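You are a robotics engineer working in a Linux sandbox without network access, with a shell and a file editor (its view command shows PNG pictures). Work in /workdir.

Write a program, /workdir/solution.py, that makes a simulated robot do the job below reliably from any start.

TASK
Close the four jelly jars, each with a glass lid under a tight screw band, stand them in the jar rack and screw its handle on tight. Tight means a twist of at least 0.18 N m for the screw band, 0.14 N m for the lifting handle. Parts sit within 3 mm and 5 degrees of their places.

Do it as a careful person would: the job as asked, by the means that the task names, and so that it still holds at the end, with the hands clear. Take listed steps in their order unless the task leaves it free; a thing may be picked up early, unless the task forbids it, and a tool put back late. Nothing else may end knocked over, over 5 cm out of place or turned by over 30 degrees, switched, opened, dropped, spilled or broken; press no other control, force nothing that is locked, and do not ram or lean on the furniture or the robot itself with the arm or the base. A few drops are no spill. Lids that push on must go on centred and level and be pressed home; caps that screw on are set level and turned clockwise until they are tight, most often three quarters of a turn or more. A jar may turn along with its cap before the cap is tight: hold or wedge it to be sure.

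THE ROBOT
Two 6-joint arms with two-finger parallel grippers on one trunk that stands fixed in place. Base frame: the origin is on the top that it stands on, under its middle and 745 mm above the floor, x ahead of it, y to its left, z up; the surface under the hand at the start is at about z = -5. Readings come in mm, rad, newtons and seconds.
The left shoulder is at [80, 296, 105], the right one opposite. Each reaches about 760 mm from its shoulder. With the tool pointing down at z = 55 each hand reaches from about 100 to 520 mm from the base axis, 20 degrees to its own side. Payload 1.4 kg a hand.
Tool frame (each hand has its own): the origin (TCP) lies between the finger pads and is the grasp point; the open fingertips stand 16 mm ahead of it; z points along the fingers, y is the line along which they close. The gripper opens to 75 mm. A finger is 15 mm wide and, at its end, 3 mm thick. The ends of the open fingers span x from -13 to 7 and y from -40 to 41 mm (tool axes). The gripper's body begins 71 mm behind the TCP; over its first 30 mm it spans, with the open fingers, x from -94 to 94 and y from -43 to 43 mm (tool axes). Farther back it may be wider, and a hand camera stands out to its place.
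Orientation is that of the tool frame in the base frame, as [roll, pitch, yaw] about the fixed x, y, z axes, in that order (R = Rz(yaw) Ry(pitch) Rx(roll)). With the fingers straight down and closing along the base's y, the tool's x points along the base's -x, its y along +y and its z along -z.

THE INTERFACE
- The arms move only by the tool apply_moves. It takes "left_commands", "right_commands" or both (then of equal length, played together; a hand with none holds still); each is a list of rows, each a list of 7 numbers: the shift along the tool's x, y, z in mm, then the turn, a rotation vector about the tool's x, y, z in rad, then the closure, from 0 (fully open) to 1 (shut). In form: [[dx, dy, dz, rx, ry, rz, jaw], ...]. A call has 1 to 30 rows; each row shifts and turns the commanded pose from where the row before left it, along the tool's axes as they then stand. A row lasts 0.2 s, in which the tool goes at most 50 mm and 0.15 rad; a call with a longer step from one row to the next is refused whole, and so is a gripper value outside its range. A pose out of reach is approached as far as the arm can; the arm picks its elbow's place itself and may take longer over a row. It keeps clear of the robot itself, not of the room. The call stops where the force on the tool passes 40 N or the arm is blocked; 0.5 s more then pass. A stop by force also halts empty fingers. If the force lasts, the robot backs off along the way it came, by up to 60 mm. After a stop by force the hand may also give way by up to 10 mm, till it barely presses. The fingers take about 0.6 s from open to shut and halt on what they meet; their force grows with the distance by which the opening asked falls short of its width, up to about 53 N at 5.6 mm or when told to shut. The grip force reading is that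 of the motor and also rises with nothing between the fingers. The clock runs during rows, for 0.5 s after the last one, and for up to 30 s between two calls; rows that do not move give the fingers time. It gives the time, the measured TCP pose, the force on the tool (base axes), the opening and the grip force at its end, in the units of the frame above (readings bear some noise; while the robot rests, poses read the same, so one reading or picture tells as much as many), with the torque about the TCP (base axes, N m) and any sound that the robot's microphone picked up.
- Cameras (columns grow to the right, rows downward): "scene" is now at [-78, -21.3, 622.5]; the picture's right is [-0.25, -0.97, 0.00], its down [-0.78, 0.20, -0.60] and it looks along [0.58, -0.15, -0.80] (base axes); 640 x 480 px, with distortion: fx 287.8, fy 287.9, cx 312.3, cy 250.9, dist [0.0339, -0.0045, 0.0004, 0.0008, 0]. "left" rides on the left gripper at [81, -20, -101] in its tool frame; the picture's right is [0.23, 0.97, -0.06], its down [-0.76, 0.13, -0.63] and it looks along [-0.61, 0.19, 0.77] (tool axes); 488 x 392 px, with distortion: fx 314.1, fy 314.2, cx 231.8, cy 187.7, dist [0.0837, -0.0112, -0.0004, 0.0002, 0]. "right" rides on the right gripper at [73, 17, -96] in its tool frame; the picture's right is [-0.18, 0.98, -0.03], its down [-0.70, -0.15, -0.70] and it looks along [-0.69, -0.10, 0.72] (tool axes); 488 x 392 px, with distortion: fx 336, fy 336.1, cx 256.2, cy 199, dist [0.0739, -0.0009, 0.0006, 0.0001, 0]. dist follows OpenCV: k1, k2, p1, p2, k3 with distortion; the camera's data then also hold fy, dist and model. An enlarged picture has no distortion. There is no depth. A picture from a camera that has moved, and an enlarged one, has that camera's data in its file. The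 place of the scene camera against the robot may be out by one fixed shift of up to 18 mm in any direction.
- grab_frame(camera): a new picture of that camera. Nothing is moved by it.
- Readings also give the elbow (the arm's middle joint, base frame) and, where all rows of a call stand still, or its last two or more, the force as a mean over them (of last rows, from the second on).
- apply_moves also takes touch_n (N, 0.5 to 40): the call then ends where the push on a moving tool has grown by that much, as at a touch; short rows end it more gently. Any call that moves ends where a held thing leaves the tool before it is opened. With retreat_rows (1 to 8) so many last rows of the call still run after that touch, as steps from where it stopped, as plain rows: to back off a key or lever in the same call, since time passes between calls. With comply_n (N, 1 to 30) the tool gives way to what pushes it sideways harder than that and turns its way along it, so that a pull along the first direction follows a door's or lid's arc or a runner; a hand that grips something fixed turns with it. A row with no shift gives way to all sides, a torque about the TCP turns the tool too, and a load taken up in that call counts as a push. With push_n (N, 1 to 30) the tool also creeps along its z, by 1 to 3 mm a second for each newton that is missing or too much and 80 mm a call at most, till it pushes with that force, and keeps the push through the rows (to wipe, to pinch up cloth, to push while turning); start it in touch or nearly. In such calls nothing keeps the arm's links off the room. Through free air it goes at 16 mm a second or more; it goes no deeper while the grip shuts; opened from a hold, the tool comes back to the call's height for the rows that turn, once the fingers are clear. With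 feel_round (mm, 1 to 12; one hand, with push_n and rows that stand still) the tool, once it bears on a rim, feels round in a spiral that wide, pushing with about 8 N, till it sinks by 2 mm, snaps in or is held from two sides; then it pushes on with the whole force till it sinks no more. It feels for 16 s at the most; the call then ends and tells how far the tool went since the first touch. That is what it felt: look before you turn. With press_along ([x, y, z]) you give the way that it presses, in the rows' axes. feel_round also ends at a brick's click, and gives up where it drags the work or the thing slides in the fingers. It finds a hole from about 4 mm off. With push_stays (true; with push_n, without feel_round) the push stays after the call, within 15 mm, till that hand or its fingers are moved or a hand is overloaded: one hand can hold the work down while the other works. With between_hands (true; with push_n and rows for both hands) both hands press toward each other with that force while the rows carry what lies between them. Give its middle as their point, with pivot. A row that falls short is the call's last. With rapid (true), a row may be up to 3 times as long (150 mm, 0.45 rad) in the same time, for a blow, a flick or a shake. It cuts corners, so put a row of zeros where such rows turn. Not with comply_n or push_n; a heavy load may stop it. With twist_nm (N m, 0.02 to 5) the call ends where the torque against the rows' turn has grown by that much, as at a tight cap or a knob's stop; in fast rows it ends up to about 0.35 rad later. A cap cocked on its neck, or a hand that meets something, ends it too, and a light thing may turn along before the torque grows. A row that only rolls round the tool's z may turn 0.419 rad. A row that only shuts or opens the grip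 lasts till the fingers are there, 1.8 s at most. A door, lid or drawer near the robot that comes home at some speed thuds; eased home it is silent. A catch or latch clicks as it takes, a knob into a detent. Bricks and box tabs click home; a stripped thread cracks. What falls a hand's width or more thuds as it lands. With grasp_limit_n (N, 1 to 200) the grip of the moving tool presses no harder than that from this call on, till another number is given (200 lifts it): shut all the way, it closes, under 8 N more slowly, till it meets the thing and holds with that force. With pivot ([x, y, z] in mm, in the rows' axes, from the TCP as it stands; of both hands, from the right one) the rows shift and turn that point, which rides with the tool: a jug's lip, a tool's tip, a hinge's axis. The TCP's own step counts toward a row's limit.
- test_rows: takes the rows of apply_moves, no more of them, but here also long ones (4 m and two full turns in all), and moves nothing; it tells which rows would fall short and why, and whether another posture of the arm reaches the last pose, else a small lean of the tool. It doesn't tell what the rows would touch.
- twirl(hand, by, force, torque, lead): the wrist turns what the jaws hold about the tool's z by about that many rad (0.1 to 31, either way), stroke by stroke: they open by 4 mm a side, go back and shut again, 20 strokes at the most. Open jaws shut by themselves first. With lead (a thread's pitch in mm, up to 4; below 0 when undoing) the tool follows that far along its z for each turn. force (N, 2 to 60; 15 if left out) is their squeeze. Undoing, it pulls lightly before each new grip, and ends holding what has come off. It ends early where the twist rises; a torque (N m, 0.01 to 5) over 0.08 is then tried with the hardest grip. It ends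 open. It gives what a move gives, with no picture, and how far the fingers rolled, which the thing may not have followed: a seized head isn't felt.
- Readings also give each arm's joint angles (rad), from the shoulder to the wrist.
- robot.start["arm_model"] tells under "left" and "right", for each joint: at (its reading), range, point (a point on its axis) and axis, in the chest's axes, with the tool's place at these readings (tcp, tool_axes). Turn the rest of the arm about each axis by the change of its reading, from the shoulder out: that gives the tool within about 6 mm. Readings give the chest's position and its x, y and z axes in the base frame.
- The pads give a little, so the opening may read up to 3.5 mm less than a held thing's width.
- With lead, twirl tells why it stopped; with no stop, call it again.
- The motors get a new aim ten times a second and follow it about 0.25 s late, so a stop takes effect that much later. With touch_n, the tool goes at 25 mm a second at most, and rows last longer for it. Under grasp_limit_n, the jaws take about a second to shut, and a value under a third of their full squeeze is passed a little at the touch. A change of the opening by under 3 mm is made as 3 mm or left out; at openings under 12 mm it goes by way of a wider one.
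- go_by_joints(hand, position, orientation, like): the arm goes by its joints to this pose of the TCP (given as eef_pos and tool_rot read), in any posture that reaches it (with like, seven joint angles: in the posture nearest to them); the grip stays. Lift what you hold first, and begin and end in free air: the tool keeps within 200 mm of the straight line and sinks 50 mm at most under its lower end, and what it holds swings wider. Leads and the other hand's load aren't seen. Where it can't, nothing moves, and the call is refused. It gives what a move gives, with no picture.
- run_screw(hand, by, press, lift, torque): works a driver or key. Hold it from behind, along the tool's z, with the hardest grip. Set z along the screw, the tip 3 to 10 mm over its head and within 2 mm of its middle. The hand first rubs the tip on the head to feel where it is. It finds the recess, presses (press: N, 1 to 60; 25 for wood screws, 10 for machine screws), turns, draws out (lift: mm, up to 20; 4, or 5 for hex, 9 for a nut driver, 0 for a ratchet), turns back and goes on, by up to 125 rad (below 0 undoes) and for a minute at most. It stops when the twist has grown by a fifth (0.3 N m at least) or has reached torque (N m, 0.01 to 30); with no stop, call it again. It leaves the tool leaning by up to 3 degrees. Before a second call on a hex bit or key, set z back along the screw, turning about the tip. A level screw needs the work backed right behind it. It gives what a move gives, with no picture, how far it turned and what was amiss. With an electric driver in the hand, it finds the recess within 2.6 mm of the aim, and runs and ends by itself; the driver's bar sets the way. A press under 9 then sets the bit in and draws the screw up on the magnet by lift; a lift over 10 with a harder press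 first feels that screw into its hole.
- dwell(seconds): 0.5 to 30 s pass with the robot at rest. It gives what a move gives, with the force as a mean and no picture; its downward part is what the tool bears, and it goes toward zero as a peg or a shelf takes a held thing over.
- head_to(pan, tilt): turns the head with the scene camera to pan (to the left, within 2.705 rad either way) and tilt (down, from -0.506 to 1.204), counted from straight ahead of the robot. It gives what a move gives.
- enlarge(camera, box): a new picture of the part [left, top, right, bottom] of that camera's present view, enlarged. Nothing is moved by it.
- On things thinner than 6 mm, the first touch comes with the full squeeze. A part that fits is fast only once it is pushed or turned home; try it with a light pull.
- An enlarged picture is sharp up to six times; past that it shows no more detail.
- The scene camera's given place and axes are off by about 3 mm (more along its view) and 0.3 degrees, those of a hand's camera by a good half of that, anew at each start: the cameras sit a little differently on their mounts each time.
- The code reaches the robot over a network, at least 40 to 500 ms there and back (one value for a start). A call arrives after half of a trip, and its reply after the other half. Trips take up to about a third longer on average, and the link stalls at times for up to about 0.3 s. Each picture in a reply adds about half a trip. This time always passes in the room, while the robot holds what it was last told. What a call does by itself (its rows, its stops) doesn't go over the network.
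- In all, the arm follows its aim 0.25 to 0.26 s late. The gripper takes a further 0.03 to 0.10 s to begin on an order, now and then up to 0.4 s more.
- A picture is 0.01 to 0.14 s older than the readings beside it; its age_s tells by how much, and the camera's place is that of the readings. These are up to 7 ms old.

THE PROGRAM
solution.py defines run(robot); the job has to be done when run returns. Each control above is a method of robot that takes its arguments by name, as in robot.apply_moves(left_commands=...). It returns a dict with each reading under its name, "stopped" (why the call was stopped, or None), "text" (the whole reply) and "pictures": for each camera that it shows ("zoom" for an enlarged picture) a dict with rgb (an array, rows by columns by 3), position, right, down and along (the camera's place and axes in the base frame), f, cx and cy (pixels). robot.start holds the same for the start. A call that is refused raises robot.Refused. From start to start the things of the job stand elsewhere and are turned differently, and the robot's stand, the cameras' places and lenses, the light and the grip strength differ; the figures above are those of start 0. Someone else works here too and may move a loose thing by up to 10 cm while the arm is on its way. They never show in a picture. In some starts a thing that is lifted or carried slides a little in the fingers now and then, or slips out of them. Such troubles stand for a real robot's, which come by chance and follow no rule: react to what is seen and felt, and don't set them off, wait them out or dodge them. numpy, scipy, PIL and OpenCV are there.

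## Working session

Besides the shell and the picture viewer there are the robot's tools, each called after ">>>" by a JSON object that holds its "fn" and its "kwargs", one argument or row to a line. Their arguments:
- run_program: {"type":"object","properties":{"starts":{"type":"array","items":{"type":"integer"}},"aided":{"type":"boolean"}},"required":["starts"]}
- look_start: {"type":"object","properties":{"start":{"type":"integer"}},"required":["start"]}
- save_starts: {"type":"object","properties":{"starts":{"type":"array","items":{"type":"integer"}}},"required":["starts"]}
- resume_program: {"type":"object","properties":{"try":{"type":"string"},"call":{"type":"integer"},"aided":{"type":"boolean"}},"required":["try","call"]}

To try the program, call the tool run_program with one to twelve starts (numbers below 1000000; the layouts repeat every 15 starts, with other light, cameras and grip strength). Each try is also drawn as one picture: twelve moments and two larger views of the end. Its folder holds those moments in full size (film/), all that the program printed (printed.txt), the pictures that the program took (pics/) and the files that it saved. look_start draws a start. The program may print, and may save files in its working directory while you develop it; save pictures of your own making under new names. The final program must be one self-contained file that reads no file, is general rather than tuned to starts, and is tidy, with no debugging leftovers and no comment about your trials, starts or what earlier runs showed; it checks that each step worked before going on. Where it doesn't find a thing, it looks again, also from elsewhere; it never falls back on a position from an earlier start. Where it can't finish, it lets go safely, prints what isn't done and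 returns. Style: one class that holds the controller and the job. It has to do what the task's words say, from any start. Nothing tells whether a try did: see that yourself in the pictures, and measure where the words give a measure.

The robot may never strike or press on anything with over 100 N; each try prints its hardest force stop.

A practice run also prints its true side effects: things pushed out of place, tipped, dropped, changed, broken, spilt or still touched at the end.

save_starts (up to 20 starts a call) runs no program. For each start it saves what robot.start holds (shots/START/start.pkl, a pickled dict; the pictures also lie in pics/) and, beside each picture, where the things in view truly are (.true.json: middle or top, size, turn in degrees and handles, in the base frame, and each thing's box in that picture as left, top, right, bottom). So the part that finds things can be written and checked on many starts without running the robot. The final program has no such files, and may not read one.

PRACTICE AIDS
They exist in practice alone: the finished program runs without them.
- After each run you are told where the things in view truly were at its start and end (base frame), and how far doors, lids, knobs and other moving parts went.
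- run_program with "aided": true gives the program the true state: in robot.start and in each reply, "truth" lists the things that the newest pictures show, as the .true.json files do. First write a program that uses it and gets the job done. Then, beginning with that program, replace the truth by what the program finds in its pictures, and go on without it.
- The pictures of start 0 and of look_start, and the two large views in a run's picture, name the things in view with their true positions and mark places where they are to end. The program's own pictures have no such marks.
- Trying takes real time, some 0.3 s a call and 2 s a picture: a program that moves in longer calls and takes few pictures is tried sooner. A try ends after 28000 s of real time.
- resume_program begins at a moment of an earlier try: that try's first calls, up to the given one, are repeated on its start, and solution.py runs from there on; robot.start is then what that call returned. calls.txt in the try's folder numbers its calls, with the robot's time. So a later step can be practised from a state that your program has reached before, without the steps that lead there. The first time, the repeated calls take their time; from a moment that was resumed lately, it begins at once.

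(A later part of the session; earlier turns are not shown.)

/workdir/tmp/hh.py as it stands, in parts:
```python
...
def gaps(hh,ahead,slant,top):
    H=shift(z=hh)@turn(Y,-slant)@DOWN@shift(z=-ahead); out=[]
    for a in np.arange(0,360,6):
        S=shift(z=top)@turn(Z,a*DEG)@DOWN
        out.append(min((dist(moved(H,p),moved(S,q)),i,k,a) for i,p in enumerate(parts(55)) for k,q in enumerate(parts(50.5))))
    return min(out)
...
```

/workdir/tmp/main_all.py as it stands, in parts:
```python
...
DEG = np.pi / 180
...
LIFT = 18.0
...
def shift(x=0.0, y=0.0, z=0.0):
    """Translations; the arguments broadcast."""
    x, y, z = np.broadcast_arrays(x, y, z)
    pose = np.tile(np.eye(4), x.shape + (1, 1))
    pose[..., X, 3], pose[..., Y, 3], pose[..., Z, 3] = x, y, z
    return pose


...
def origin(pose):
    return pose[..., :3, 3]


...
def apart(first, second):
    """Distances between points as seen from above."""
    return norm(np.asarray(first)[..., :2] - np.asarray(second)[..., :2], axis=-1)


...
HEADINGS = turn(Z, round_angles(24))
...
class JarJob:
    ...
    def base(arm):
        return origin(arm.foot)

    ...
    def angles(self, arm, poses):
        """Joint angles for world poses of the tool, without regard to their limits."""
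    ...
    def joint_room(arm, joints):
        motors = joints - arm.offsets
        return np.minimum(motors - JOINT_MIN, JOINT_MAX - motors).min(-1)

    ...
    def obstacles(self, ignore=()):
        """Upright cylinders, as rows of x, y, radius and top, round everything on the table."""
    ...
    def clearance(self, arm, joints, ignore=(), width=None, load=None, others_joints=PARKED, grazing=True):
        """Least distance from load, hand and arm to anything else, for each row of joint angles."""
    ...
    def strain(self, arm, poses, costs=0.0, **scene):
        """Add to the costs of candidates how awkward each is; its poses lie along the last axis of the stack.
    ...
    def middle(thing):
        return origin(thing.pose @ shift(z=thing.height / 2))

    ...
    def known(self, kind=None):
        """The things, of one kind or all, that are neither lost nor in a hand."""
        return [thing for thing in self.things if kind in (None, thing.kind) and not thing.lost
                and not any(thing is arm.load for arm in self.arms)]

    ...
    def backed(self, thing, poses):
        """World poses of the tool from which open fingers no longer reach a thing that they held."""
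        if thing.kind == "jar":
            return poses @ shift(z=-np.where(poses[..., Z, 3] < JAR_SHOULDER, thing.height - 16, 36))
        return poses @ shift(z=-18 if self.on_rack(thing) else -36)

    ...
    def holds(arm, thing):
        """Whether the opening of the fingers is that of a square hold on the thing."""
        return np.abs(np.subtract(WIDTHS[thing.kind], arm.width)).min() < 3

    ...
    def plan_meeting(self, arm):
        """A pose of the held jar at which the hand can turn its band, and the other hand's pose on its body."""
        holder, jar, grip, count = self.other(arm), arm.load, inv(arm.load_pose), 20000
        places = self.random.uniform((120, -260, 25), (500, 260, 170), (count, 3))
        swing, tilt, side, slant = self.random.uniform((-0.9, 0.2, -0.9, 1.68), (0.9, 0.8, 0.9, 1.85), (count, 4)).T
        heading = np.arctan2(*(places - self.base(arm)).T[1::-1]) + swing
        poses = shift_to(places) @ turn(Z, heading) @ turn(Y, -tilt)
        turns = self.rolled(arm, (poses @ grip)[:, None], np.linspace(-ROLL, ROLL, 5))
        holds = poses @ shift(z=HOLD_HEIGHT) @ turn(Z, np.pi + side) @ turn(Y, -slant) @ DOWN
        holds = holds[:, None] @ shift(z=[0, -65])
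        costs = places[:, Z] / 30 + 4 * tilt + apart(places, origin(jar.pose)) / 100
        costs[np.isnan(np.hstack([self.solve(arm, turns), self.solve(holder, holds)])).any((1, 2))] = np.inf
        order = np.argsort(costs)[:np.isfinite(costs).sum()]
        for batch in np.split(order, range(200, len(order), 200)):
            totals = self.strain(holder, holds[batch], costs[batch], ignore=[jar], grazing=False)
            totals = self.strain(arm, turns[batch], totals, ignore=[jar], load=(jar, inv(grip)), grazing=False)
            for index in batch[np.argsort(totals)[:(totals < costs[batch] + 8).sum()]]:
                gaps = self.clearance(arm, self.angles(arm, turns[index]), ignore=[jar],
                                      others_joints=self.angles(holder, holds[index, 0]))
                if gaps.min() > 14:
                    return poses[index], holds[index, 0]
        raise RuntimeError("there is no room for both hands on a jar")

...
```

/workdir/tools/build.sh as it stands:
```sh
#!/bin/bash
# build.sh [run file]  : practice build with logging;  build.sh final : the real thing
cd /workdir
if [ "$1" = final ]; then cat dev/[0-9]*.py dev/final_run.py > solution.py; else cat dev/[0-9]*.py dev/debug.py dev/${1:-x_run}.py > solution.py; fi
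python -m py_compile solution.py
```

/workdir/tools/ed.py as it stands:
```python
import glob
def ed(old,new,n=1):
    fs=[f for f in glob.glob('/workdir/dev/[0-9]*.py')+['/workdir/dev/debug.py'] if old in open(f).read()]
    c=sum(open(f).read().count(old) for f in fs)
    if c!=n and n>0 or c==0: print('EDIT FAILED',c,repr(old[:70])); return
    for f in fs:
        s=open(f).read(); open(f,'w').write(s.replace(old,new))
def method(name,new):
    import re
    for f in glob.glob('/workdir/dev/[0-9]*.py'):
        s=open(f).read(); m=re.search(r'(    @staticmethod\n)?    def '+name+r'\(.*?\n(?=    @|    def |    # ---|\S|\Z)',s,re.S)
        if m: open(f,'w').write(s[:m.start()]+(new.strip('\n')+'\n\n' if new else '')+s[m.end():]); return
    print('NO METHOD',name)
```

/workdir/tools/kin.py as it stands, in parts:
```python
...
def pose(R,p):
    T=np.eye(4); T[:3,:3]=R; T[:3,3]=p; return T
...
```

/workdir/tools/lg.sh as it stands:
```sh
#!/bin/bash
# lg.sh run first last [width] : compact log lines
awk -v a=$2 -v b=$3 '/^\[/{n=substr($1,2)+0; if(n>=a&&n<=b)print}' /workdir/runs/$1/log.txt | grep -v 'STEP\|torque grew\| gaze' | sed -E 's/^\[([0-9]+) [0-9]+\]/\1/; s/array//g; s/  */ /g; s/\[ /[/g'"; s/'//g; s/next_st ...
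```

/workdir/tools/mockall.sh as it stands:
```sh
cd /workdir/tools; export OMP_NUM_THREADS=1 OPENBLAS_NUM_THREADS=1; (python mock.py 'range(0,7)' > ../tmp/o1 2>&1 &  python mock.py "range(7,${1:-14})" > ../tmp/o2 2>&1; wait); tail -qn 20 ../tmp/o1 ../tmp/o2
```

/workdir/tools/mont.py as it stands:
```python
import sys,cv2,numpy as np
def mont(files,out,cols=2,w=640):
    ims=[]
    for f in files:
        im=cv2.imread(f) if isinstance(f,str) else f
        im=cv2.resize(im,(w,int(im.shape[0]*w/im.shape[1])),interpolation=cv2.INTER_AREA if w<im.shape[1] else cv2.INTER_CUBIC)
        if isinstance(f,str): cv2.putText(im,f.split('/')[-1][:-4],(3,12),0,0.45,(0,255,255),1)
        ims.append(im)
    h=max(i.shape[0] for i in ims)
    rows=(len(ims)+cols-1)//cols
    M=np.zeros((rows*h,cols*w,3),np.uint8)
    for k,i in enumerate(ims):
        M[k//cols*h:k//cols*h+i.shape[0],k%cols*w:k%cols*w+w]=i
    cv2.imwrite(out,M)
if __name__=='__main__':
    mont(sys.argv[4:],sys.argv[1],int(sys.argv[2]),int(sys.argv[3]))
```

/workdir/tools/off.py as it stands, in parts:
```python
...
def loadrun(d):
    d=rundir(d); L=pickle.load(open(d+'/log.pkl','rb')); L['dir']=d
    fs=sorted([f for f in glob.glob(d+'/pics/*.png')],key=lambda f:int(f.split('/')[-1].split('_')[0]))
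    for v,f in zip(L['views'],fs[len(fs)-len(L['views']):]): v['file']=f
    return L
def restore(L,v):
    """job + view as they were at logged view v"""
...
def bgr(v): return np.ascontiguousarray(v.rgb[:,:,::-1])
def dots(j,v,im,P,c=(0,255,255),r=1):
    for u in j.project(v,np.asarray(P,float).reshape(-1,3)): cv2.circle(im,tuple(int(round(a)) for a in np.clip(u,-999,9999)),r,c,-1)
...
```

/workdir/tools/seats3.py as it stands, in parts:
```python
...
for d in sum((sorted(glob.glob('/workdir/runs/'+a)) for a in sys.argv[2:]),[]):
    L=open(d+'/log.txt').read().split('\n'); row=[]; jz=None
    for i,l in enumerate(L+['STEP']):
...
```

```bash
cd /workdir && python - <<'EOF'
import sys; sys.path.insert(0,'tools')
from ed import *
ed('(-0.9, 0.2, -0.9, 1.68), (0.9, 0.8, 0.9, 1.85)','(-0.9, 0.2, -0.9, 1.6), (0.9, 0.8, 0.9, 1.85)')
ed("totals = self.strain(arm, turns[batch], totals, ignore=[jar], load=(jar, inv(grip)), grazing=False)","totals = self.strain(arm, turns[batch], totals, grazing=False)")
ed("totals = self.strain(holder, holds[batch], costs[batch], ignore=[jar], grazing=False)","totals = self.strain(holder, holds[batch], costs[batch], grazing=False)")
ed("self.angles(arm, turns[index]), ignore=[jar],","self.angles(arm, turns[index]), load=(None, None),")
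ed("if gaps.min() > 14:","if gaps.min() > 25:")
ed("inv(arm.load_pose), 20000","inv(arm.load_pose), 30000")
EOF
tools/build.sh x_run; cd tools; time bash mockall.sh 15 | sed -E 's/ +/ /g'
```

```text
0 Rl10:0 Rb0:3 M[122 53 40]43 Lj>15:6 Rl5:0 Rb0:1 M[258 -94 32]33 Rj>40:11 Lj>5:10 Rl5:0 Rb0:1 M[296 -46 51]25 Rl5:0 Rb0:2 M[ 314 -258 95]26 Lh>64:9 Rj30:3 Rj20:2 Lj20:1 Rj10:0 Rh25:2 rS70/45 rS90/45 | sim 673s cpu 19s jar z/tilt [169. 0.]
1 Rl0:0 Rb0:1 M[134 -17 42]35 Rj>10:5 Rj>40:12 Lj>15:10 Rl5:0 Rb0:1 M[ 228 -165 68]20 Rl0:0 Rb0:1 M[ 291 -198 82]22 Rl10:1 Rb0:7 M[ 254 -171 89]12 Lh>99:23 Rh>63:10 Rj15:1 Rj15:1 Rj5:0 Rj5:0 Rh20:2 rS70/35 | sim 653s cpu 28s jar z/tilt [158. 2.]
2 Lj>35:11 Rl0:1 Lb0:3 M[165 33 55]28 Lj>10:11 Rl15:1 Rb0:1 M[281 8 53]28 Ll20:1 Lb0:3 M[296 195 51]32 Lj>40:17 Rl10:4 Rb0:2 M[ 213 -199 74]20 Lh>64:6 Lj10:0 Lj10:0 Lj5:0 Lj5:0 Lh20:1 lS70/40 | sim 698s cpu 22s jar z/tilt [202. 0.]
3 Rj>20:7 Lj>0:8 Rl0:0 Rb0:1 M[189 -19 63]25 Lj>0:8 Rl0:0 Rb0:1 M[188 28 31]41 Lj>0:9 Rl5:0 Rb0:1 M[186 15 57]28 Rl5:1 Rb>10:10 Rb0:1 M[ 181 -158 76]17 Lh>55:10 Rj0:0 Rj0:0 Rj0:0 Rj5:0 Rh5:0 rS200/0 | sim 775s cpu 38s jar z/tilt [211. 0.]
4 Rl5:0 Rb0:1 M[149 25 46]34 Rj>15:6 Lj>5:8 Rl5:0 Rb0:1 M[261 -21 44]28 Lj>5:9 Rl5:0 Rb0:1 M[289 -44 30]37 Rl20:1 Rb0:1 M[ 308 -252 109]19 Lh>55:15 Rj5:0 Rj5:0 Rj0:0 Rj5:0 Rh15:1 rS70/30 | sim 730s cpu 26s jar z/tilt [198. 0.]
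5 Rl0:0 Rb0:1 M[209 -47 42]27 Rl0:0 Rb0:1 M[126 -5 25]38 Lj>10:8 Rl10:0 Rb0:2 M[ 138 -119 78]13 Rl25:2 Rb>40:17 Lb0:1 M[262 202 62]26 Rh>69:13 Rh>59:5 Rj0:0 Rj0:0 Rj0:0 Rj0:1 Rh10:1 rS200/0 rS130/15 | sim 784s cpu 44s jar z/tilt [121. 1.]
6 Ll0:0 Lb0:1 M[295 253 71]16 Ll10:0 Lb0:1 M[305 258 92]16 Lj>10:7 Ll5:0 Lb0:1 M[339 249 80]25 Lj>20:9 Ll5:0 Lb0:1 M[288 247 67]21 Lh>84:16 Lh>59:10 Lj0:0 Lj0:0 Lj0:0 Lj0:0 Lh15:1 lS50/25 | sim 650s cpu 51s jar z/tilt [176. 0.]
7 Ll5:0 Lb0:4 M[276 179 75]14 Lj>10:6 Ll5:0 Lb0:1 M[218 8 39]36 Lj>40:14 Ll25:2 Rb0:1 M[171 -89 49]29 Lj>10:7 Rl25:6 Lb>10:4 Rb0:1 M[295 -96 79]16 Lh>59:5 Lj5:0 Lj5:0 Lj5:0 Lj5:0 Lh15:1 lS70/30 | sim 700s cpu 20s jar z/tilt [121. 0.]
8 Ll0:0 Lb0:1 M[134 52 57]25 Lj>0:3 Ll5:0 Lb0:1 M[219 193 82]18 Ll5:2 Lb0:3 M[272 203 73]18 Lj>5:6 Rl5:8 Rb0:1 M[201 -92 76]13 Lh>63:11 Lj30:3 Lj10:0 Lj5:0 Lj0:0 Lh15:1 lS50/20 | sim 646s cpu 28s jar z/tilt [175. 11.]
9 Rl5:0 Rb0:1 M[146 -40 76]28 Rj>40:12 Rl10:0 Rb0:5 M[255 37 63]28 Lj>5:8 Rl15:1 Rb0:1 M[284 -32 57]24 Rl25:9 Rb>25:8 Rb0:1 M[ 359 -191 81]17 Rh>114:33 Rh>64:20 Rj0:0 Rj0:0 Rj0:0 Rj0:3 Rh20:7 rS50/30 | sim 741s cpu 34s jar z/tilt [175. 0.]
10 Ll0:0 Lb0:1 M[238 223 78]17 Ll20:1 Lb0:1 M[315 248 85]17 Ll10:2 Lb0:3 M[278 234 62]27 Lj>15:8 Ll25:2 Lb0:9 M[307 113 62]19 Lh>99:16 Lh>55:9 Lj0:0 Lj0:0 Lj0:0 Lj10:1 Lh15:1 lS70/15 | sim 652s cpu 26s jar z/tilt [168. 0.]
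11 Rl5:0 Rb0:1 M[152 -35 69]21 Rl10:0 Rb0:4 M[318 -52 61]30 Lj>15:10 Rl10:0 Rb0:2 M[279 -92 60]27 Rj>5:10 Rl25:3 Rb0:2 M[277 -48 60]31 Rh>55:14 Rj5:0 Rj5:0 Rj5:0 Rj5:1 Rh20:2 rS50/30 rS90/30 | sim 687s cpu 34s jar z/tilt [175. 0.]
12 Lj>5:4 Lj>40:10 Ll0:0 Lb0:1 M[239 248 59]23 Ll15:3 Lb0:1 M[263 215 56]25 Lj>20:7 Rl10:0 Lb0:1 M[162 106 55]23 Ll10:3 Lb0:1 M[342 197 70]13 Lh>63:22 Lj5:0 Lj5:0 Lj5:0 Lj5:0 Lh15:1 lS70/25 lS90/25 | sim 707s cpu 24s jar z/tilt [171. 1.]
13 Rl0:0 Rb0:1 M[155 -20 50]33 Lj>35:10 Rl5:0 Rb0:1 M[202 23 49]32 Lj>15:8 Rj>10:9 Rl5:1 Rb0:1 M[261 -49 47]29 Rl20:1 Rb>40:8 Rb0:1 M[ 250 -202 83]19 Rh>55:11 Rj0:0 Rj0:0 Rj0:0 Rj5:0 Rh15:1 rS70/15 | sim 819s cpu 43s jar z/tilt [200. 11.]
14 Ll10:0 Lb>25:7 Lb0:5 M[325 232 96]25 Lj>10:22 Rl5:0 Rb0:1 M[ 169 -100 68]24 Lj>20:8 Rl5:0 Rb0:1 M[ 366 -197 67]20 Ll10:1 Lb>40:11 Lb0:6 M[308 199 90]26 Lh>63:7 Lj15:1 Rj5:0 Lj10:0 Lj5:0 Lh20:2 lS50/25 lS90/25 lS90/25 lS90/25 lS90/25 | sim 772s cpu 34s jar z/tilt [175. 1.]
real	4m4.463s
user	6m55.652s
sys	0m47.154s
```

>>> {"fn": "run_program", "kwargs": {
  "starts": [70,71,72,73,74,75,76,77,78,80],
  "aided": true
}}

```text
start 70: the program ran to its end; ended at 1514 s after 896 calls; force stops 0; side effects: none; picture: runs/033_start70/film.png
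truly, at the start (base frame, mm): jar rack middle [286.0, 326.0, 60.0], turned -118.0 degrees; quince jelly jar middle [152.0, 477.0, 36.0], turned 168.0 degrees; glass lid middle [327.0, -150.0, 2.0], turned -37.0 degrees; quince jelly jar middle [304.0, 588.0, 36.0], turned -77.0 degrees; glass lid middle [279.0, -194.0, 2.0], turned -170.0 degrees; quince jelly jar middle [376.0, 495.0, 36.0], turned -18.0 degrees; glass lid middle [381.0, -82.0, 2.0], turned -146.0 degrees; quince jelly jar middle [415.0, 624.0, 36.0], turned -33.0 degrees; glass lid middle [273.0, 67.0, 2.0], turned -25.0 degrees; screw band middle [82.0, 107.0, 5.0], turned -106.0 degrees; screw band middle [470.0, 69.0, 5.0], turned -57.0 degrees; screw band middle [462.0, 224.0, 5.0], turned -20.0 degrees; screw band middle [386.0, 99.0, 5.0], turned -85.0 degrees; lifting handle middle [186.0, 632.0, 6.0], turned 0.0 degrees; copper preserving pan middle [565.0, -167.0, 48.0], turned -52.0 degrees; leaflet middle [632.0, 255.0, 128.0], turned -86.0 degrees
truly, at the end (base frame, mm): jar rack middle [286.0, 326.0, 60.0], turned -118.0 degrees; quince jelly jar middle [352.0, 346.0, 42.0], turned -167.0 degrees; glass lid middle [219.0, 304.0, 84.0], turned -2.0 degrees; quince jelly jar middle [218.0, 306.0, 42.0], turned -106.0 degrees; glass lid middle [304.0, 257.0, 84.0], turned 48.0 degrees; quince jelly jar middle [305.0, 258.0, 42.0], turned 55.0 degrees; glass lid middle [264.0, 393.0, 84.0], turned 129.0 degrees; quince jelly jar middle [265.0, 394.0, 42.0], turned 121.0 degrees; glass lid middle [351.0, 347.0, 84.0], turned 167.0 degrees; screw band middle [305.0, 258.0, 84.0], turned -23.0 degrees; screw band middle [218.0, 306.0, 84.0], turned 15.0 degrees; screw band middle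 [265.0, 394.0, 84.0], turned 118.0 degrees; screw band middle [352.0, 346.0, 84.0], turned -36.0 degrees; lifting handle middle [286.0, 326.0, 136.0], turned 92.0 degrees
[75] a lid or something near it isn't where it was
[228] a straight move is out of the left arm's reach
Four jars closed and racked, handle tight.
[4, 4, 4, 4, 3] 3154

start 71: the program ran to its end; ended at 1716 s after 961 calls; force stops 0; side effects: none; picture: runs/033_start71/film.png
truly, at the start (base frame, mm): jar rack middle [277.0, -229.0, 63.0], turned -101.0 degrees; quince jelly jar middle [71.0, -105.0, 38.0], turned -102.0 degrees; glass lid middle [453.0, -466.0, 5.0], turned -166.0 degrees; quince jelly jar middle [149.0, -41.0, 38.0], turned 3.0 degrees; quince jelly jar middle [330.0, -51.0, 38.0], turned -33.0 degrees; glass lid middle [264.0, -605.0, 5.0], turned -177.0 degrees; quince jelly jar middle [390.0, 80.0, 38.0], turned 51.0 degrees; glass lid middle [352.0, -415.0, 5.0], turned -57.0 degrees; screw band middle [48.0, -647.0, 8.0], turned -65.0 degrees; screw band middle [148.0, -657.0, 8.0], turned 161.0 degrees; screw band middle [86.0, -529.0, 8.0], turned 20.0 degrees; screw band middle [201.0, -544.0, 8.0], turned -166.0 degrees; lifting handle middle [368.0, 171.0, 8.0], turned -7.0 degrees; leaflet middle [603.0, -146.0, 130.0], turned -85.0 degrees; water bath pot middle [544.0, 261.0, 89.0], turned -93.0 degrees; copper preserving pan middle [504.0, -689.0, 51.0], turned -110.0 degrees
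truly, at the end (base frame, mm): jar rack middle [277.0, -229.0, 63.0], turned -101.0 degrees; quince jelly jar middle [315.0, -288.0, 44.0], turned -103.0 degrees; glass lid middle [314.0, -287.0, 87.0], turned -96.0 degrees; quince jelly jar middle [219.0, -268.0, 44.0], turned 32.0 degrees; glass lid middle [239.0, -171.0, 87.0], turned 126.0 degrees; quince jelly jar middle [238.0, -171.0, 44.0], turned 138.0 degrees; glass lid middle [334.0, -193.0, 87.0], turned 7.0 degrees; quince jelly jar middle [335.0, -191.0, 44.0], turned 38.0 degrees; glass lid middle [218.0, -269.0, 87.0], turned 0.0 degrees; screw band middle [219.0, -268.0, 87.0], turned 41.0 degrees; screw band middle [315.0, -288.0, 87.0], turned 178.0 degrees; screw band middle [238.0, -171.0, 87.0], turned -71.0 degrees; screw band middle [335.0, -191.0, 87.0], turned -88.0 degrees; lifting handle middle [277.0, -229.0, 139.0], turned 109.0 degrees
[133] a band has slipped in the right hand
[167] a band has slipped in the right hand
[600] the right arm was held up: stopped in row 6 (right hand): th
[905] a pose is out of the right arm's reach
Four jars closed and racked, handle tight.
[4, 4, 4, 4, 3] 3530

start 72: the program ran to its end; ended at 1030 s after 570 calls; force stops 0; side effects: none; picture: runs/033_start72/film.png
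truly, at the start (base frame, mm): jar rack middle [385.0, 250.0, 56.0], turned -104.0 degrees; quince jelly jar middle [140.0, 425.0, 31.0], turned 40.0 degrees; glass lid middle [398.0, 83.0, -2.0], turned -91.0 degrees; glass lid middle [195.0, 93.0, -2.0], turned -153.0 degrees; quince jelly jar middle [226.0, 493.0, 31.0], turned 91.0 degrees; glass lid middle [147.0, 234.0, -2.0], turned 34.0 degrees; quince jelly jar middle [535.0, 483.0, 31.0], turned 63.0 degrees; glass lid middle [294.0, -222.0, -2.0], turned 56.0 degrees; screw band middle [364.0, -51.0, 1.0], turned -98.0 degrees; screw band middle [161.0, -34.0, 1.0], turned 173.0 degrees; screw band middle [325.0, 71.0, 1.0], turned 144.0 degrees; screw band middle [391.0, 16.0, 1.0], turned -87.0 degrees; lifting handle middle [512.0, 405.0, 1.0], turned -21.0 degrees; copper preserving pan middle [599.0, -252.0, 43.0], turned -101.0 degrees; leaflet middle [697.0, 270.0, 123.0], turned -88.0 degrees
truly, at the end (base frame, mm): jar rack middle [385.0, 250.0, 56.0], turned -104.0 degrees; quince jelly jar middle [171.0, -19.0, 31.0], turned -61.0 degrees; glass lid middle [204.0, 89.0, 74.0], turned -1.0 degrees; quince jelly jar middle [203.0, 89.0, 31.0], turned 100.0 degrees; glass lid middle [168.0, 603.0, 74.0], turned 114.0 degrees; quince jelly jar middle [206.0, 453.0, 31.0], turned 153.0 degrees; glass lid middle [206.0, 452.0, 74.0], turned 66.0 degrees; quince jelly jar middle [169.0, 604.0, 31.0], turned -89.0 degrees; glass lid middle [171.0, -20.0, 74.0], turned 133.0 degrees; screw band middle [171.0, -19.0, 74.0], turned -70.0 degrees; screw band middle [169.0, 604.0, 74.0], turned 33.0 degrees; screw band middle [206.0, 453.0, 74.0], turned -161.0 degrees; screw band middle [203.0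, 89.0, 74.0], turned -19.0 degrees; lifting handle middle [512.0, 405.0, 1.0], turned -21.0 degrees
[489] no hand gets at a handle
[503] no hand gets at a handle
[516] no hand gets at a handle
[529] no hand gets at a handle
[542] no hand gets at a handle
[555] no hand gets at a handle
[568] no hand gets at a handle
Not done: 4 jar(s) not in the rack, 1 handle not screwed on tight.
[3, 3, 3, 3, 0] 1931

start 73: the program ran to its end; ended at 2124 s after 1194 calls; force stops 0; side effects: none; picture: runs/033_start73/film.png
truly, at the start (base frame, mm): jar rack middle [257.0, -298.0, 60.0], turned -108.0 degrees; quince jelly jar middle [43.0, -103.0, 36.0], turned -60.0 degrees; glass lid middle [179.0, -521.0, 2.0], turned 114.0 degrees; quince jelly jar middle [147.0, -15.0, 36.0], turned -103.0 degrees; glass lid middle [249.0, -646.0, 2.0], turned 172.0 degrees; quince jelly jar middle [395.0, -103.0, 36.0], turned -120.0 degrees; glass lid middle [135.0, -641.0, 2.0], turned -89.0 degrees; quince jelly jar middle [366.0, 84.0, 36.0], turned 54.0 degrees; glass lid middle [162.0, -815.0, 2.0], turned 64.0 degrees; screw band middle [36.0, -587.0, 5.0], turned -122.0 degrees; screw band middle [80.0, -530.0, 5.0], turned -110.0 degrees; screw band middle [427.0, -523.0, 5.0], turned 111.0 degrees; screw band middle [257.0, -532.0, 5.0], turned 121.0 degrees; lifting handle middle [279.0, -3.0, 5.0], turned 2.0 degrees; leaflet middle [591.0, -415.0, 127.0], turned -96.0 degrees; water bath pot middle [554.0, 195.0, 86.0], turned -81.0 degrees
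truly, at the end (base frame, mm): jar rack middle [257.0, -298.0, 60.0], turned -108.0 degrees; quince jelly jar middle [195.0, -331.0, 42.0], turned 55.0 degrees; glass lid middle [318.0, -267.0, 84.0], turned -147.0 degrees; quince jelly jar middle [288.0, -362.0, 42.0], turned -133.0 degrees; glass lid middle [287.0, -362.0, 84.0], turned -157.0 degrees; quince jelly jar middle [320.0, -266.0, 42.0], turned -110.0 degrees; glass lid middle [194.0, -332.0, 84.0], turned 81.0 degrees; quince jelly jar middle [225.0, -235.0, 42.0], turned 26.0 degrees; glass lid middle [226.0, -236.0, 84.0], turned 84.0 degrees; screw band middle [320.0, -266.0, 84.0], turned -47.0 degrees; screw band middle [195.0, -331.0, 84.0], turned 6.0 degrees; screw band middle [225.0, -235.0, 84.0], turned 19.0 degrees; screw band middle [288.0, -362.0, 84.0], turned 137.0 degrees; lifting handle middle [257.0, -298.0, 136.0], turned -92.0 degrees; leaflet middle [591.0, -415.0, 127.0], turned -96.0 degrees
[655] a lid doesn't go down into its place
[1155] a pose is out of the right arm's reach
Four jars closed and racked, handle tight.
ERR a pose is out of the right arm's reach
[4, 4, 4, 4, 3] 4293

start 74: the program ran to its end; ended at 1797 s after 885 calls; force stops 0; side effects: none; picture: runs/033_start74/film.png
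truly, at the start (base frame, mm): jar rack middle [290.0, 73.0, 62.0], turned -72.0 degrees; quince jelly jar middle [151.0, 363.0, 37.0], turned -78.0 degrees; glass lid middle [200.0, -179.0, 4.0], turned -89.0 degrees; quince jelly jar middle [263.0, 400.0, 37.0], turned -17.0 degrees; glass lid middle [324.0, -104.0, 4.0], turned 97.0 degrees; quince jelly jar middle [295.0, 252.0, 37.0], turned 81.0 degrees; glass lid middle [137.0, -153.0, 4.0], turned 62.0 degrees; quince jelly jar middle [423.0, 372.0, 37.0], turned 8.0 degrees; glass lid middle [244.0, -82.0, 4.0], turned 174.0 degrees; screw band middle [445.0, -404.0, 7.0], turned 107.0 degrees; screw band middle [146.0, -240.0, 7.0], turned 157.0 degrees; screw band middle [405.0, -97.0, 7.0], turned -3.0 degrees; screw band middle [423.0, -251.0, 7.0], turned -156.0 degrees; lifting handle middle [329.0, 544.0, 7.0], turned -138.0 degrees; copper preserving pan middle [682.0, -361.0, 49.0], turned -65.0 degrees; water bath pot middle [591.0, 569.0, 87.0], turned -95.0 degrees
truly, at the end (base frame, mm): jar rack middle [289.0, 72.0, 62.0], turned -72.0 degrees; quince jelly jar middle [258.0, 9.0, 43.0], turned -151.0 degrees; glass lid middle [352.0, 40.0, 85.0], turned 111.0 degrees; quince jelly jar middle [320.0, 135.0, 43.0], turned 14.0 degrees; glass lid middle [258.0, 8.0, 85.0], turned 147.0 degrees; quince jelly jar middle [226.0, 104.0, 43.0], turned -169.0 degrees; glass lid middle [321.0, 135.0, 85.0], turned 137.0 degrees; quince jelly jar middle [351.0, 40.0, 43.0], turned 176.0 degrees; glass lid middle [225.0, 106.0, 85.0], turned -88.0 degrees; screw band middle [351.0, 40.0, 85.0], turned 13.0 degrees; screw band middle [320.0, 135.0, 85.0], turned -87.0 degrees; screw band middle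 [226.0, 104.0, 85.0], turned 44.0 degrees; screw band middle [258.0, 9.0, 85.0], turned -111.0 degrees; lifting handle middle [289.0, 72.0, 137.0], turned 48.0 degrees
Four jars closed and racked, handle tight.
[4, 4, 4, 4, 3] 3500

start 75: the program ran to its end; ended at 1600 s after 889 calls; force stops 0; side effects: none; picture: runs/033_start75/film.png
truly, at the start (base frame, mm): jar rack middle [447.0, -74.0, 61.0], turned -172.0 degrees; quince jelly jar middle [142.0, 66.0, 36.0], turned 87.0 degrees; glass lid middle [353.0, -416.0, 3.0], turned 149.0 degrees; quince jelly jar middle [287.0, 300.0, 36.0], turned 55.0 degrees; glass lid middle [230.0, -310.0, 3.0], turned 105.0 degrees; quince jelly jar middle [329.0, 136.0, 36.0], turned 91.0 degrees; glass lid middle [377.0, -294.0, 3.0], turned 153.0 degrees; quince jelly jar middle [442.0, 168.0, 36.0], turned -85.0 degrees; glass lid middle [449.0, -285.0, 3.0], turned 56.0 degrees; screw band middle [265.0, -386.0, 6.0], turned 91.0 degrees; screw band middle [214.0, -580.0, 6.0], turned 139.0 degrees; screw band middle [472.0, -507.0, 6.0], turned 27.0 degrees; screw band middle [255.0, -179.0, 6.0], turned -175.0 degrees; lifting handle middle [214.0, 234.0, 6.0], turned -174.0 degrees; water bath pot middle [529.0, 426.0, 86.0], turned -94.0 degrees; copper preserving pan middle [716.0, -411.0, 48.0], turned -120.0 degrees
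truly, at the end (base frame, mm): jar rack middle [447.0, -74.0, 61.0], turned -172.0 degrees; quince jelly jar middle [392.0, -32.0, 42.0], turned 71.0 degrees; glass lid middle [491.0, -17.0, 85.0], turned -90.0 degrees; quince jelly jar middle [404.0, -129.0, 42.0], turned 136.0 degrees; glass lid middle [405.0, -128.0, 84.0], turned 34.0 degrees; quince jelly jar middle [505.0, -117.0, 42.0], turned 45.0 degrees; glass lid middle [391.0, -32.0, 84.0], turned 124.0 degrees; quince jelly jar middle [492.0, -18.0, 42.0], turned -39.0 degrees; glass lid middle [504.0, -117.0, 84.0], turned 84.0 degrees; screw band middle [492.0, -18.0, 85.0], turned 157.0 degrees; screw band middle [392.0, -32.0, 84.0], turned -171.0 degrees; screw band middle [404.0, -129.0, 84.0], turned -167.0 degrees; screw band middle [505.0, -117.0, 84.0], turned 140.0 degrees; lifting handle middle [447.0, -74.0, 136.0], turned 128.0 degrees
Four jars closed and racked, handle tight.
[4, 4, 4, 4, 3] 3244

start 76: the program ran to its end; ended at 1599 s after 924 calls; force stops 0; side effects: none; picture: runs/033_start76/film.png
truly, at the start (base frame, mm): jar rack middle [388.0, -103.0, 61.0], turned 19.0 degrees; quince jelly jar middle [324.0, 180.0, 37.0], turned -168.0 degrees; glass lid middle [170.0, -217.0, 3.0], turned -90.0 degrees; quince jelly jar middle [187.0, 104.0, 37.0], turned 146.0 degrees; glass lid middle [460.0, -361.0, 3.0], turned -108.0 degrees; quince jelly jar middle [435.0, 161.0, 37.0], turned 124.0 degrees; glass lid middle [241.0, -252.0, 3.0], turned -177.0 degrees; quince jelly jar middle [148.0, -39.0, 37.0], turned 58.0 degrees; glass lid middle [227.0, -607.0, 3.0], turned 91.0 degrees; screw band middle [173.0, -566.0, 6.0], turned 29.0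 degrees; screw band middle [247.0, -349.0, 6.0], turned 153.0 degrees; screw band middle [304.0, -564.0, 6.0], turned -74.0 degrees; lifting handle middle [328.0, 82.0, 6.0], turned 129.0 degrees; water bath pot middle [472.0, 374.0, 87.0], turned -74.0 degrees; leaflet middle [661.0, -108.0, 128.0], turned -91.0 degrees; copper preserving pan middle [609.0, -528.0, 49.0], turned -61.0 degrees
truly, at the end (base frame, mm): jar rack middle [385.0, -102.0, 61.0], turned 17.0 degrees; quince jelly jar middle [418.0, -41.0, 43.0], turned -73.0 degrees; glass lid middle [352.0, -165.0, 85.0], turned 2.0 degrees; quince jelly jar middle [351.0, -165.0, 43.0], turned -78.0 degrees; glass lid middle [323.0, -72.0, 85.0], turned -34.0 degrees; quince jelly jar middle [324.0, -71.0, 43.0], turned 92.0 degrees; glass lid middle [448.0, -135.0, 85.0], turned -84.0 degrees; quince jelly jar middle [449.0, -136.0, 43.0], turned 144.0 degrees; glass lid middle [417.0, -40.0, 85.0], turned -128.0 degrees; screw band middle [351.0, -165.0, 85.0], turned -132.0 degrees; screw band middle [449.0, -136.0, 85.0], turned -112.0 degrees; screw band middle [418.0, -41.0, 85.0], turned 32.0 degrees; screw band middle [324.0, -71.0, 85.0], turned 112.0 degrees; lifting handle middle [385.0, -102.0, 137.0], turned 123.0 degrees; water bath pot middle [472.0, 374.0, 87.0], turned -74.0 degrees
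[126] a jar has slipped in the right hand
Four jars closed and racked, handle tight.
[4, 4, 4, 4, 3] 3244

start 77: the program ran to its end; ended at 1758 s after 834 calls; force stops 0; side effects: none; picture: runs/033_start77/film.png
truly, at the start (base frame, mm): jar rack middle [353.0, 291.0, 56.0], turned -13.0 degrees; quince jelly jar middle [196.0, 411.0, 31.0], turned 171.0 degrees; glass lid middle [441.0, 16.0, -2.0], turned 31.0 degrees; quince jelly jar middle [288.0, 495.0, 31.0], turned -114.0 degrees; glass lid middle [495.0, 95.0, -2.0], turned 96.0 degrees; quince jelly jar middle [579.0, 391.0, 31.0], turned -140.0 degrees; glass lid middle [319.0, -151.0, -2.0], turned 110.0 degrees; quince jelly jar middle [582.0, 579.0, 31.0], turned -50.0 degrees; glass lid middle [373.0, -42.0, -2.0], turned -37.0 degrees; screw band middle [165.0, -164.0, 1.0], turned 33.0 degrees; screw band middle [299.0, 19.0, 1.0], turned 146.0 degrees; screw band middle [227.0, -102.0, 1.0], turned 102.0 degrees; screw band middle [102.0, 171.0, 1.0], turned 86.0 degrees; lifting handle middle [380.0, 548.0, 1.0], turned 25.0 degrees; copper preserving pan middle [508.0, -213.0, 43.0], turned -158.0 degrees
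truly, at the end (base frame, mm): jar rack middle [354.0, 290.0, 56.0], turned -14.0 degrees; quince jelly jar middle [293.0, 255.0, 37.0], turned 172.0 degrees; glass lid middle [293.0, 254.0, 80.0], turned -179.0 degrees; quince jelly jar middle [389.0, 230.0, 37.0], turned -98.0 degrees; glass lid middle [317.0, 349.0, 80.0], turned -88.0 degrees; quince jelly jar middle [316.0, 350.0, 37.0], turned 177.0 degrees; glass lid middle [413.0, 326.0, 80.0], turned -120.0 degrees; quince jelly jar middle [412.0, 327.0, 37.0], turned 59.0 degrees; glass lid middle [390.0, 230.0, 80.0], turned 83.0 degrees; screw band middle [412.0, 327.0, 80.0], turned -158.0 degrees; screw band middle [316.0, 350.0, 80.0], turned -176.0 degrees; screw band middle [389.0, 230.0, 80.0], turned -169.0 degrees; screw band middle [293.0, 255.0, 80.0], turned 93.0 degrees; lifting handle middle [354.0, 290.0, 131.0], turned 91.0 degrees
Four jars closed and racked, handle tight.
[4, 4, 4, 4, 3] 3467

start 78: the program ran to its end; ended at 1674 s after 907 calls; force stops 0; side effects: none; picture: runs/033_start78/film.png
truly, at the start (base frame, mm): jar rack middle [273.0, -131.0, 60.0], turned 12.0 degrees; quince jelly jar middle [303.0, 144.0, 35.0], turned -100.0 degrees; glass lid middle [451.0, -144.0, 2.0], turned -3.0 degrees; quince jelly jar middle [169.0, 197.0, 35.0], turned -66.0 degrees; glass lid middle [420.0, -432.0, 2.0], turned -48.0 degrees; quince jelly jar middle [440.0, 42.0, 35.0], turned 90.0 degrees; glass lid middle [450.0, -534.0, 2.0], turned 172.0 degrees; quince jelly jar middle [282.0, 255.0, 35.0], turned -96.0 degrees; glass lid middle [235.0, -368.0, 2.0], turned -114.0 degrees; screw band middle [175.0, -444.0, 5.0], turned -15.0 degrees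; screw band middle [428.0, -324.0, 5.0], turned -112.0 degrees; screw band middle [478.0, -232.0, 5.0], turned -114.0 degrees; lifting handle middle [287.0, 67.0, 5.0], turned -169.0 degrees; water bath pot middle [568.0, 372.0, 85.0], turned -71.0 degrees; leaflet middle [664.0, -63.0, 127.0], turned -94.0 degrees; copper preserving pan middle [710.0, -521.0, 47.0], turned -51.0 degrees
truly, at the end (base frame, mm): jar rack middle [273.0, -131.0, 60.0], turned 12.0 degrees; quince jelly jar middle [213.0, -92.0, 41.0], turned 60.0 degrees; glass lid middle [235.0, -190.0, 84.0], turned 147.0 degrees; quince jelly jar middle [331.0, -170.0, 41.0], turned -114.0 degrees; glass lid middle [330.0, -170.0, 84.0], turned -22.0 degrees; quince jelly jar middle [234.0, -189.0, 41.0], turned -118.0 degrees; glass lid middle [311.0, -73.0, 84.0], turned -20.0 degrees; quince jelly jar middle [312.0, -72.0, 41.0], turned -67.0 degrees; glass lid middle [214.0, -91.0, 84.0], turned -179.0 degrees; screw band middle [213.0, -92.0, 84.0], turned -155.0 degrees; screw band middle [331.0, -170.0, 84.0], turned 67.0 degrees; screw band middle [312.0, -72.0, 84.0], turned -27.0 degrees; screw band middle [234.0, -189.0, 84.0], turned -109.0 degrees; lifting handle middle [273.0, -131.0, 135.0], turned -49.0 degrees
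[228] a band doesn't get tight
Four jars closed and racked, handle tight.
[4, 4, 4, 4, 3] 3488

start 80: the program ran to its end; ended at 1791 s after 911 calls; force stops 0; side effects: none; picture: runs/033_start80/film.png
truly, at the start (base frame, mm): jar rack middle [308.0, -217.0, 64.0], turned -109.0 degrees; quince jelly jar middle [230.0, 172.0, 40.0], turned -112.0 degrees; glass lid middle [238.0, -403.0, 6.0], turned -46.0 degrees; quince jelly jar middle [255.0, -37.0, 40.0], turned -77.0 degrees; glass lid middle [326.0, -506.0, 6.0], turned -53.0 degrees; quince jelly jar middle [114.0, -51.0, 40.0], turned 103.0 degrees; glass lid middle [268.0, -721.0, 6.0], turned 59.0 degrees; quince jelly jar middle [366.0, 136.0, 40.0], turned 3.0 degrees; glass lid middle [463.0, -482.0, 6.0], turned -74.0 degrees; screw band middle [550.0, -449.0, 9.0], turned 169.0 degrees; screw band middle [356.0, -423.0, 9.0], turned 163.0 degrees; screw band middle [118.0, -432.0, 9.0], turned -27.0 degrees; screw band middle [383.0, -658.0, 9.0], turned 161.0 degrees; lifting handle middle [444.0, -119.0, 10.0], turned -81.0 degrees; water bath pot middle [586.0, 244.0, 90.0], turned -92.0 degrees
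truly, at the end (base frame, mm): jar rack middle [307.0, -217.0, 64.0], turned -109.0 degrees; quince jelly jar middle [244.0, -249.0, 46.0], turned -179.0 degrees; glass lid middle [371.0, -187.0, 88.0], turned -158.0 degrees; quince jelly jar middle [369.0, -187.0, 46.0], turned 95.0 degrees; glass lid middle [275.0, -154.0, 88.0], turned 142.0 degrees; quince jelly jar middle [276.0, -154.0, 46.0], turned -166.0 degrees; glass lid middle [243.0, -248.0, 88.0], turned 131.0 degrees; quince jelly jar middle [337.0, -282.0, 46.0], turned 92.0 degrees; glass lid middle [336.0, -283.0, 88.0], turned 7.0 degrees; screw band middle [337.0, -282.0, 88.0], turned -118.0 degrees; screw band middle [369.0, -187.0, 88.0], turned -94.0 degrees; screw band middle [276.0, -154.0, 88.0], turned 61.0 degrees; screw band middle [244.0, -249.0, 88.0], turned 71.0 degrees; lifting handle middle [307.0, -217.0, 140.0], turned 101.0 degrees
[231] there is no free way for the left arm
Four jars closed and racked, handle tight.
[4, 4, 4, 4, 3] 3438
```

```bash
cd /workdir
cp -r dev tmp/dev_033; cd runs; grep -H 'SETBACK\|PROBE' 033_start*/log.txt | sed -E "s/033_start//; s/\/log.txt//; s/'//g; s/next_step, //g" | grep -v 'no hand gets' | cut -c1-260; grep -H '!!' 033_start*/log.txt | grep -v 'torque grew' | cut -c1-260
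```

```text
70:[75 133] SETBACK a lid or something near it isnt where it was [close_jar, put_lid, pick, take_hold, locate]
70:[228 386] SETBACK a straight move is out of the left arms reach [close_jar, put_band, tighten_band, lift, straight]
70:[893 1508] PROBE [-118.0, 92.0] [-118.0, 92.0] [0.01, 0.14, 0.22, 0.38]
71:[133 229] SETBACK a band has slipped in the right hand [close_jar, put_band, seat, aim, check_load]
71:[167 288] SETBACK a band has slipped in the right hand [close_jar, put_band, seat, aim, check_load]
71:[600 1170] SETBACK the right arm was held up: stopped in row 6 (right hand): the held thing left the tool; the commanded pose is now the measured one [rack_jar, seat, aim, sight_rack, sight_rack, travel, follow, play, send, send]
71:[905 1654] SETBACK a pose is out of the right arms reach [screw_handle, take_hold, travel]
71:[958 1710] PROBE [-101.0, 109.0] [-101.0, 109.0] [-0.01, 0.13, 0.25]
73:[655 1140] SETBACK a lid doesnt go down into its place [close_jar, put_lid, seat]
73:[1155 2073] SETBACK a pose is out of the right arms reach [screw_handle, take_hold, travel]
74:[882 1790] PROBE [-72.0, 50.0] [-72.0, 48.0] [-0.01, 0.16, 0.18, 0.24, 0.38]
75:[886 1594] PROBE [-172.0, 129.0] [-172.0, 127.0] [0.04, 0.13, 0.28, 0.24, 0.45]
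76:[126 213] SETBACK a jar has slipped in the right hand [close_jar, put_band, tighten_band, check_load]
76:[921 1593] PROBE [17.0, 123.0] [17.0, 123.0] [-0.05, 0.12, 0.24]
77:[831 1750] PROBE [-14.0, 94.0] [-14.0, 91.0] [0.03, 0.12, 0.17, 0.19, 0.22, 0.36]
78:[228 422] SETBACK a band doesnt get tight [close_jar, put_band, tighten_band, turn_band]
78:[904 1666] PROBE [12.0, -47.0] [12.0, -49.0] [0.02, 0.14, 0.22, 0.22, 0.36]
80:[231 475] SETBACK there is no free way for the left arm [close_jar, put_band, tighten_band, travel]
80:[908 1785] PROBE [-109.0, 101.0] [-109.0, 101.0] [-0.01, 0.17, 0.33]
033_start70/log.txt:[228 386] !! ['left hand out of reach, approached as far as the arm can: row 13 (row 13: joint 4 at its end (1 is at the shoulder); short by 0.0 mm and 0.0 rad)']
033_start71/log.txt:[600 1170] !! ['stopped in row 6 (right hand): the held thing left the tool; the commanded pose is now the measured one']
033_start78/log.txt:[462 868] !! ['right hand out of reach, approached as far as the arm can: row 16 (row 16: joint 4 at its end (1 is at the shoulder); short by 2.0 mm and 0.07 rad)']
033_start78/log.txt:[463 869] !! ['right hand out of reach, approached as far as the arm can: row 2 (row 2: joint 4 at its end (1 is at the shoulder); short by 2.0 mm and 0.07 rad)']
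033_start78/log.txt:[464 870] !! ['right hand out of reach, approached as far as the arm can: row 2 (row 2: joint 4 at its end (1 is at the shoulder); short by 2.0 mm and 0.07 rad)']
033_start78/log.txt:[466 874] !! ['right hand out of reach, approached as far as the arm can: row 10 (row 10: joint 6 at its end (1 is at the shoulder); short by 1.0 mm and 0.14 rad)']
033_start78/log.txt:[468 883] !! ['right hand out of reach, approached as far as the arm can: row 24 (row 24: joint 4 at its end (1 is at the shoulder); short by 2.0 mm and 0.07 rad)']
033_start78/log.txt:[469 884] !! ['right hand out of reach, approached as far as the arm can: row 3 (row 3: joint 4 at its end (1 is at the shoulder); short by 2.0 mm and 0.07 rad)']
033_start78/log.txt:[472 890] !! ['right hand out of reach, approached as far as the arm can: row 13 (row 13: joint 6 at its end (1 is at the shoulder); short by 1.0 mm and 0.14 rad)']
033_start78/log.txt:[478 909] !! ['right hand out of reach, approached as far as the arm can: row 5 (row 5: joint 4 at its end (1 is at the shoulder); short by 3.0 mm and 0.07 rad)']
```

```bash
cd /workdir/tools && cat off.py; ./lg.sh 033_start72 480 504 200; grep -n 'handle' ../runs/033_start72/log.txt | head -5 | cut -c1-250
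```

```text
"""offline helpers: load the dev program as module M"""
import sys,glob,pickle,json,types,cv2,time,copy,os
import numpy as np
sys.path.insert(0,'/workdir/tools')
from mont import mont
src=''.join(open(f).read() for f in sorted(glob.glob('/workdir/dev/[0-9]*.py')))
open('/workdir/tmp/main_all.py','w').write(src)
exec(compile(src,'/workdir/tmp/main_all.py','exec'))
np.set_printoptions(precision=2,suppress=True,linewidth=220)
if os.path.exists('/workdir/tmp/m.png'): os.remove('/workdir/tmp/m.png')
def fromshot(s):
    st=pickle.load(open(f'/workdir/shots/{s}/start.pkl','rb'))
    return JarJob(SimpleNamespace(start=st))
def rundir(d): return sorted(glob.glob(f'/workdir/runs/{d}'))[-1]
def loadrun(d):
    d=rundir(d); L=pickle.load(open(d+'/log.pkl','rb')); L['dir']=d
    fs=sorted([f for f in glob.glob(d+'/pics/*.png')],key=lambda f:int(f.split('/')[-1].split('_')[0]))
    for v,f in zip(L['views'],fs[len(fs)-len(L['views']):]): v['file']=f
    return L
def restore(L,v):
    """job + view as they were at logged view v"""
    j=JarJob.__new__(JarJob); vars(j).update(copy.deepcopy(v['state'])); j.random=np.random.default_rng(0)
    vars(j).setdefault('table_colours',{})
    for a in j.arms:
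        if not hasattr(a,'foot'): a.given_foot=shift(60.,-300.*a.side,105.); a.foot=shift_to(a.base_shift)@a.given_foot
    for t in j.things: vars(t).setdefault('stage',0)
    w=SimpleNamespace(**{k:v[k] for k in ('size','given','pose','focal','centre','distortion')})
    w.rgb=cv2.imread(v['file'])[:,:,::-1].copy()
    w.arm={a.name:a for a in j.arms}.get(v['name'])
    if not hasattr(j,'scene_lift'): j.scene_lift=j.scene_shift[2]
    j.lenses={k:SimpleNamespace(**x,rgb=np.zeros((*x['size'][::-1],3),np.uint8)) for k,x in L['lenses'].items()}
    w.visible=j.unhidden(w)
    return j,w
def bgr(v): return np.ascontiguousarray(v.rgb[:,:,::-1])
def dots(j,v,im,P,c=(0,255,255),r=1):
    for u in j.project(v,np.asarray(P,float).reshape(-1,3)): cv2.circle(im,tuple(int(round(a)) for a in np.clip(u,-999,9999)),r,c,-1)
def kindof(t): return t['name'].split()[-1]
480 grasp left F[-0.1 -1.6 1. ] T[0.09, 0.06, -0.02] w50.0
483 fit set_down [169. 608.9 104. ] d [-0.5 0.1 0.5] [0.2 -0.3 0. ] 0.86 lid[168, 605, 91]y114t1 jar[169, 605, 49]y-89t1 band[169, 606, 91]y33t1
485 press {} [168.3 610. 11.2] -> [167.7 608.5 1.2] F[2.1 3. 7. ] T[0.2, -0.02, -0.02] w50.0 None
489 plan stand_up/relocate None 0.4s
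489 SETBACK no hand gets at a handle [stand_up, relocate]
503 plan stand_up/relocate None 0.4s
503 SETBACK no hand gets at a handle [stand_up, relocate]
9:[24 23]  fit identify [501.6 397.   12.7] d [ 4.4 -3.9  2.1] [ 0.3  0.2 -2.2] 0.56 handle[512, 405, 1]y-21t99
10:[24 23]  fit identify [501.9 397.2  12.5] d [-4.6  3.1  1.8] [-0.4  0.1  4.6] 0.94 handle[512, 405, 1]y-21t99
19:[32 23] stock True jar[462.1 600.2  40.4] jar[223.6 494.2  41. ] jar[529.  485.2  40.8] handle[507.4 409.5  11.2] band[162.  -27.9  11.8] band[323.9  76.5  11.7] band[390.1  22.2  11.4] band[363.5 -43.9  11.7] lid[ 295.5 -214.2    8.4] lid[196.   
211:[489 945] SETBACK no hand gets at a handle ['next_step', 'next_step', 'stand_up', 'relocate']
215:[503 962] SETBACK no hand gets at a handle ['next_step', 'next_step', 'stand_up', 'relocate']
```

```bash
cd /workdir && cat > tmp/h72.py <<'EOF'
import sys; sys.path.insert(0,'/workdir/tools')
from off import *
L=loadrun('033_start72'); v=[v for v in L['views'] if v['n']<=489][-1]; j,w=restore(L,v); h=j.known('handle')[0]; a=j.arms[0]
print(h.pose, a.offsets/DEG, j.base(a), origin(j.rack))
C=j.obstacles([h]); d=apart(C,j.middle(h)); print(np.column_stack([C,d])[np.argsort(d)[:10]])
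tilts = np.array([-129, -114, -99, -84, -69, -63, -59, -55, -51, 55, 60, 64, 68, 84, 99, 114, 129, 144]) * DEG
grips=j.grips(h,tilts); P=(h.pose@HEADINGS[::12])[:,None]@grips
st=np.stack([P,j.backed(h,P),shift(z=LIFT)@P],-3); q=j.angles(a,st)
print((P[...,Z,Z])); print(j.joint_room(a,q).min(-1)); print(j.clearance(a,q,ignore=[h],width=75).min(-1))
im=bgr(w); dots(j,w,im,np.insert(j.clutter[:,:2],2,0,axis=1)); cv2.imwrite('/workdir/tmp/m.png',im)
EOF
python tmp/h72.py
```

```text
[[ -0.06  -0.94  -0.34 514.62]
 [ -0.14   0.35  -0.93 428.92]
 [  0.99  -0.01  -0.15  14.41]
 [  0.     0.     0.     1.  ]] [ 0.17 -0.28 -0.4  -1.44  1.32  2.07] [ 53.37 304.29 108.25] [386.31 255.83   4.  ]
[[590.   410.    30.   270.    82.61]
 [590.   390.    30.   270.    84.88]
 [600.   400.    30.   270.    93.09]
 [600.   360.    30.   270.   105.  ]
 [600.   330.    30.   270.   122.04]
 [600.   310.    30.   270.   135.91]
 [640.   500.    30.   270.   160.56]
 [600.   250.    30.   270.   184.41]
 [700.   420.    30.   270.   192.9 ]
 [386.31 255.83 110.    27.5  195.61]]
[[-0.87 -0.97 -1.   -0.97 -0.87 -0.81 -0.77 -0.72 -0.67  0.9   0.93  0.96  0.97  1.    0.95  0.84  0.67  0.46]
 [ 0.67  0.84  0.95  1.    0.98  0.95  0.93  0.9   0.87 -0.72 -0.78 -0.82 -0.86 -0.97 -1.   -0.97 -0.87 -0.71]]
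[[-0.44 -0.35  0.07  0.37  0.6   0.69  0.71  0.64  0.57 -1.15 -1.12 -1.09 -1.04 -1.02 -1.13 -1.27 -1.44 -1.64]
 [-1.35 -1.2  -1.07 -0.96 -0.87 -0.84 -0.82 -0.8  -0.79  0.14  0.13  0.12  0.11  0.05 -0.03 -0.15 -0.5  -0.67]]
[[  13.6    -9.77  -15.31  -19.46   -4.78   -1.86   -1.65  -11.17  -20.82 -279.77 -287.84 -289.34 -289.94 -283.76 -266.09 -237.57 -198.8  -150.79]
 [-143.25 -190.4  -229.8  -260.66 -282.18 -288.   -290.95 -293.14 -294.55  -22.49  -13.88   -8.14   -2.51   11.56   -0.64  -23.57  -14.06    6.39]]
```

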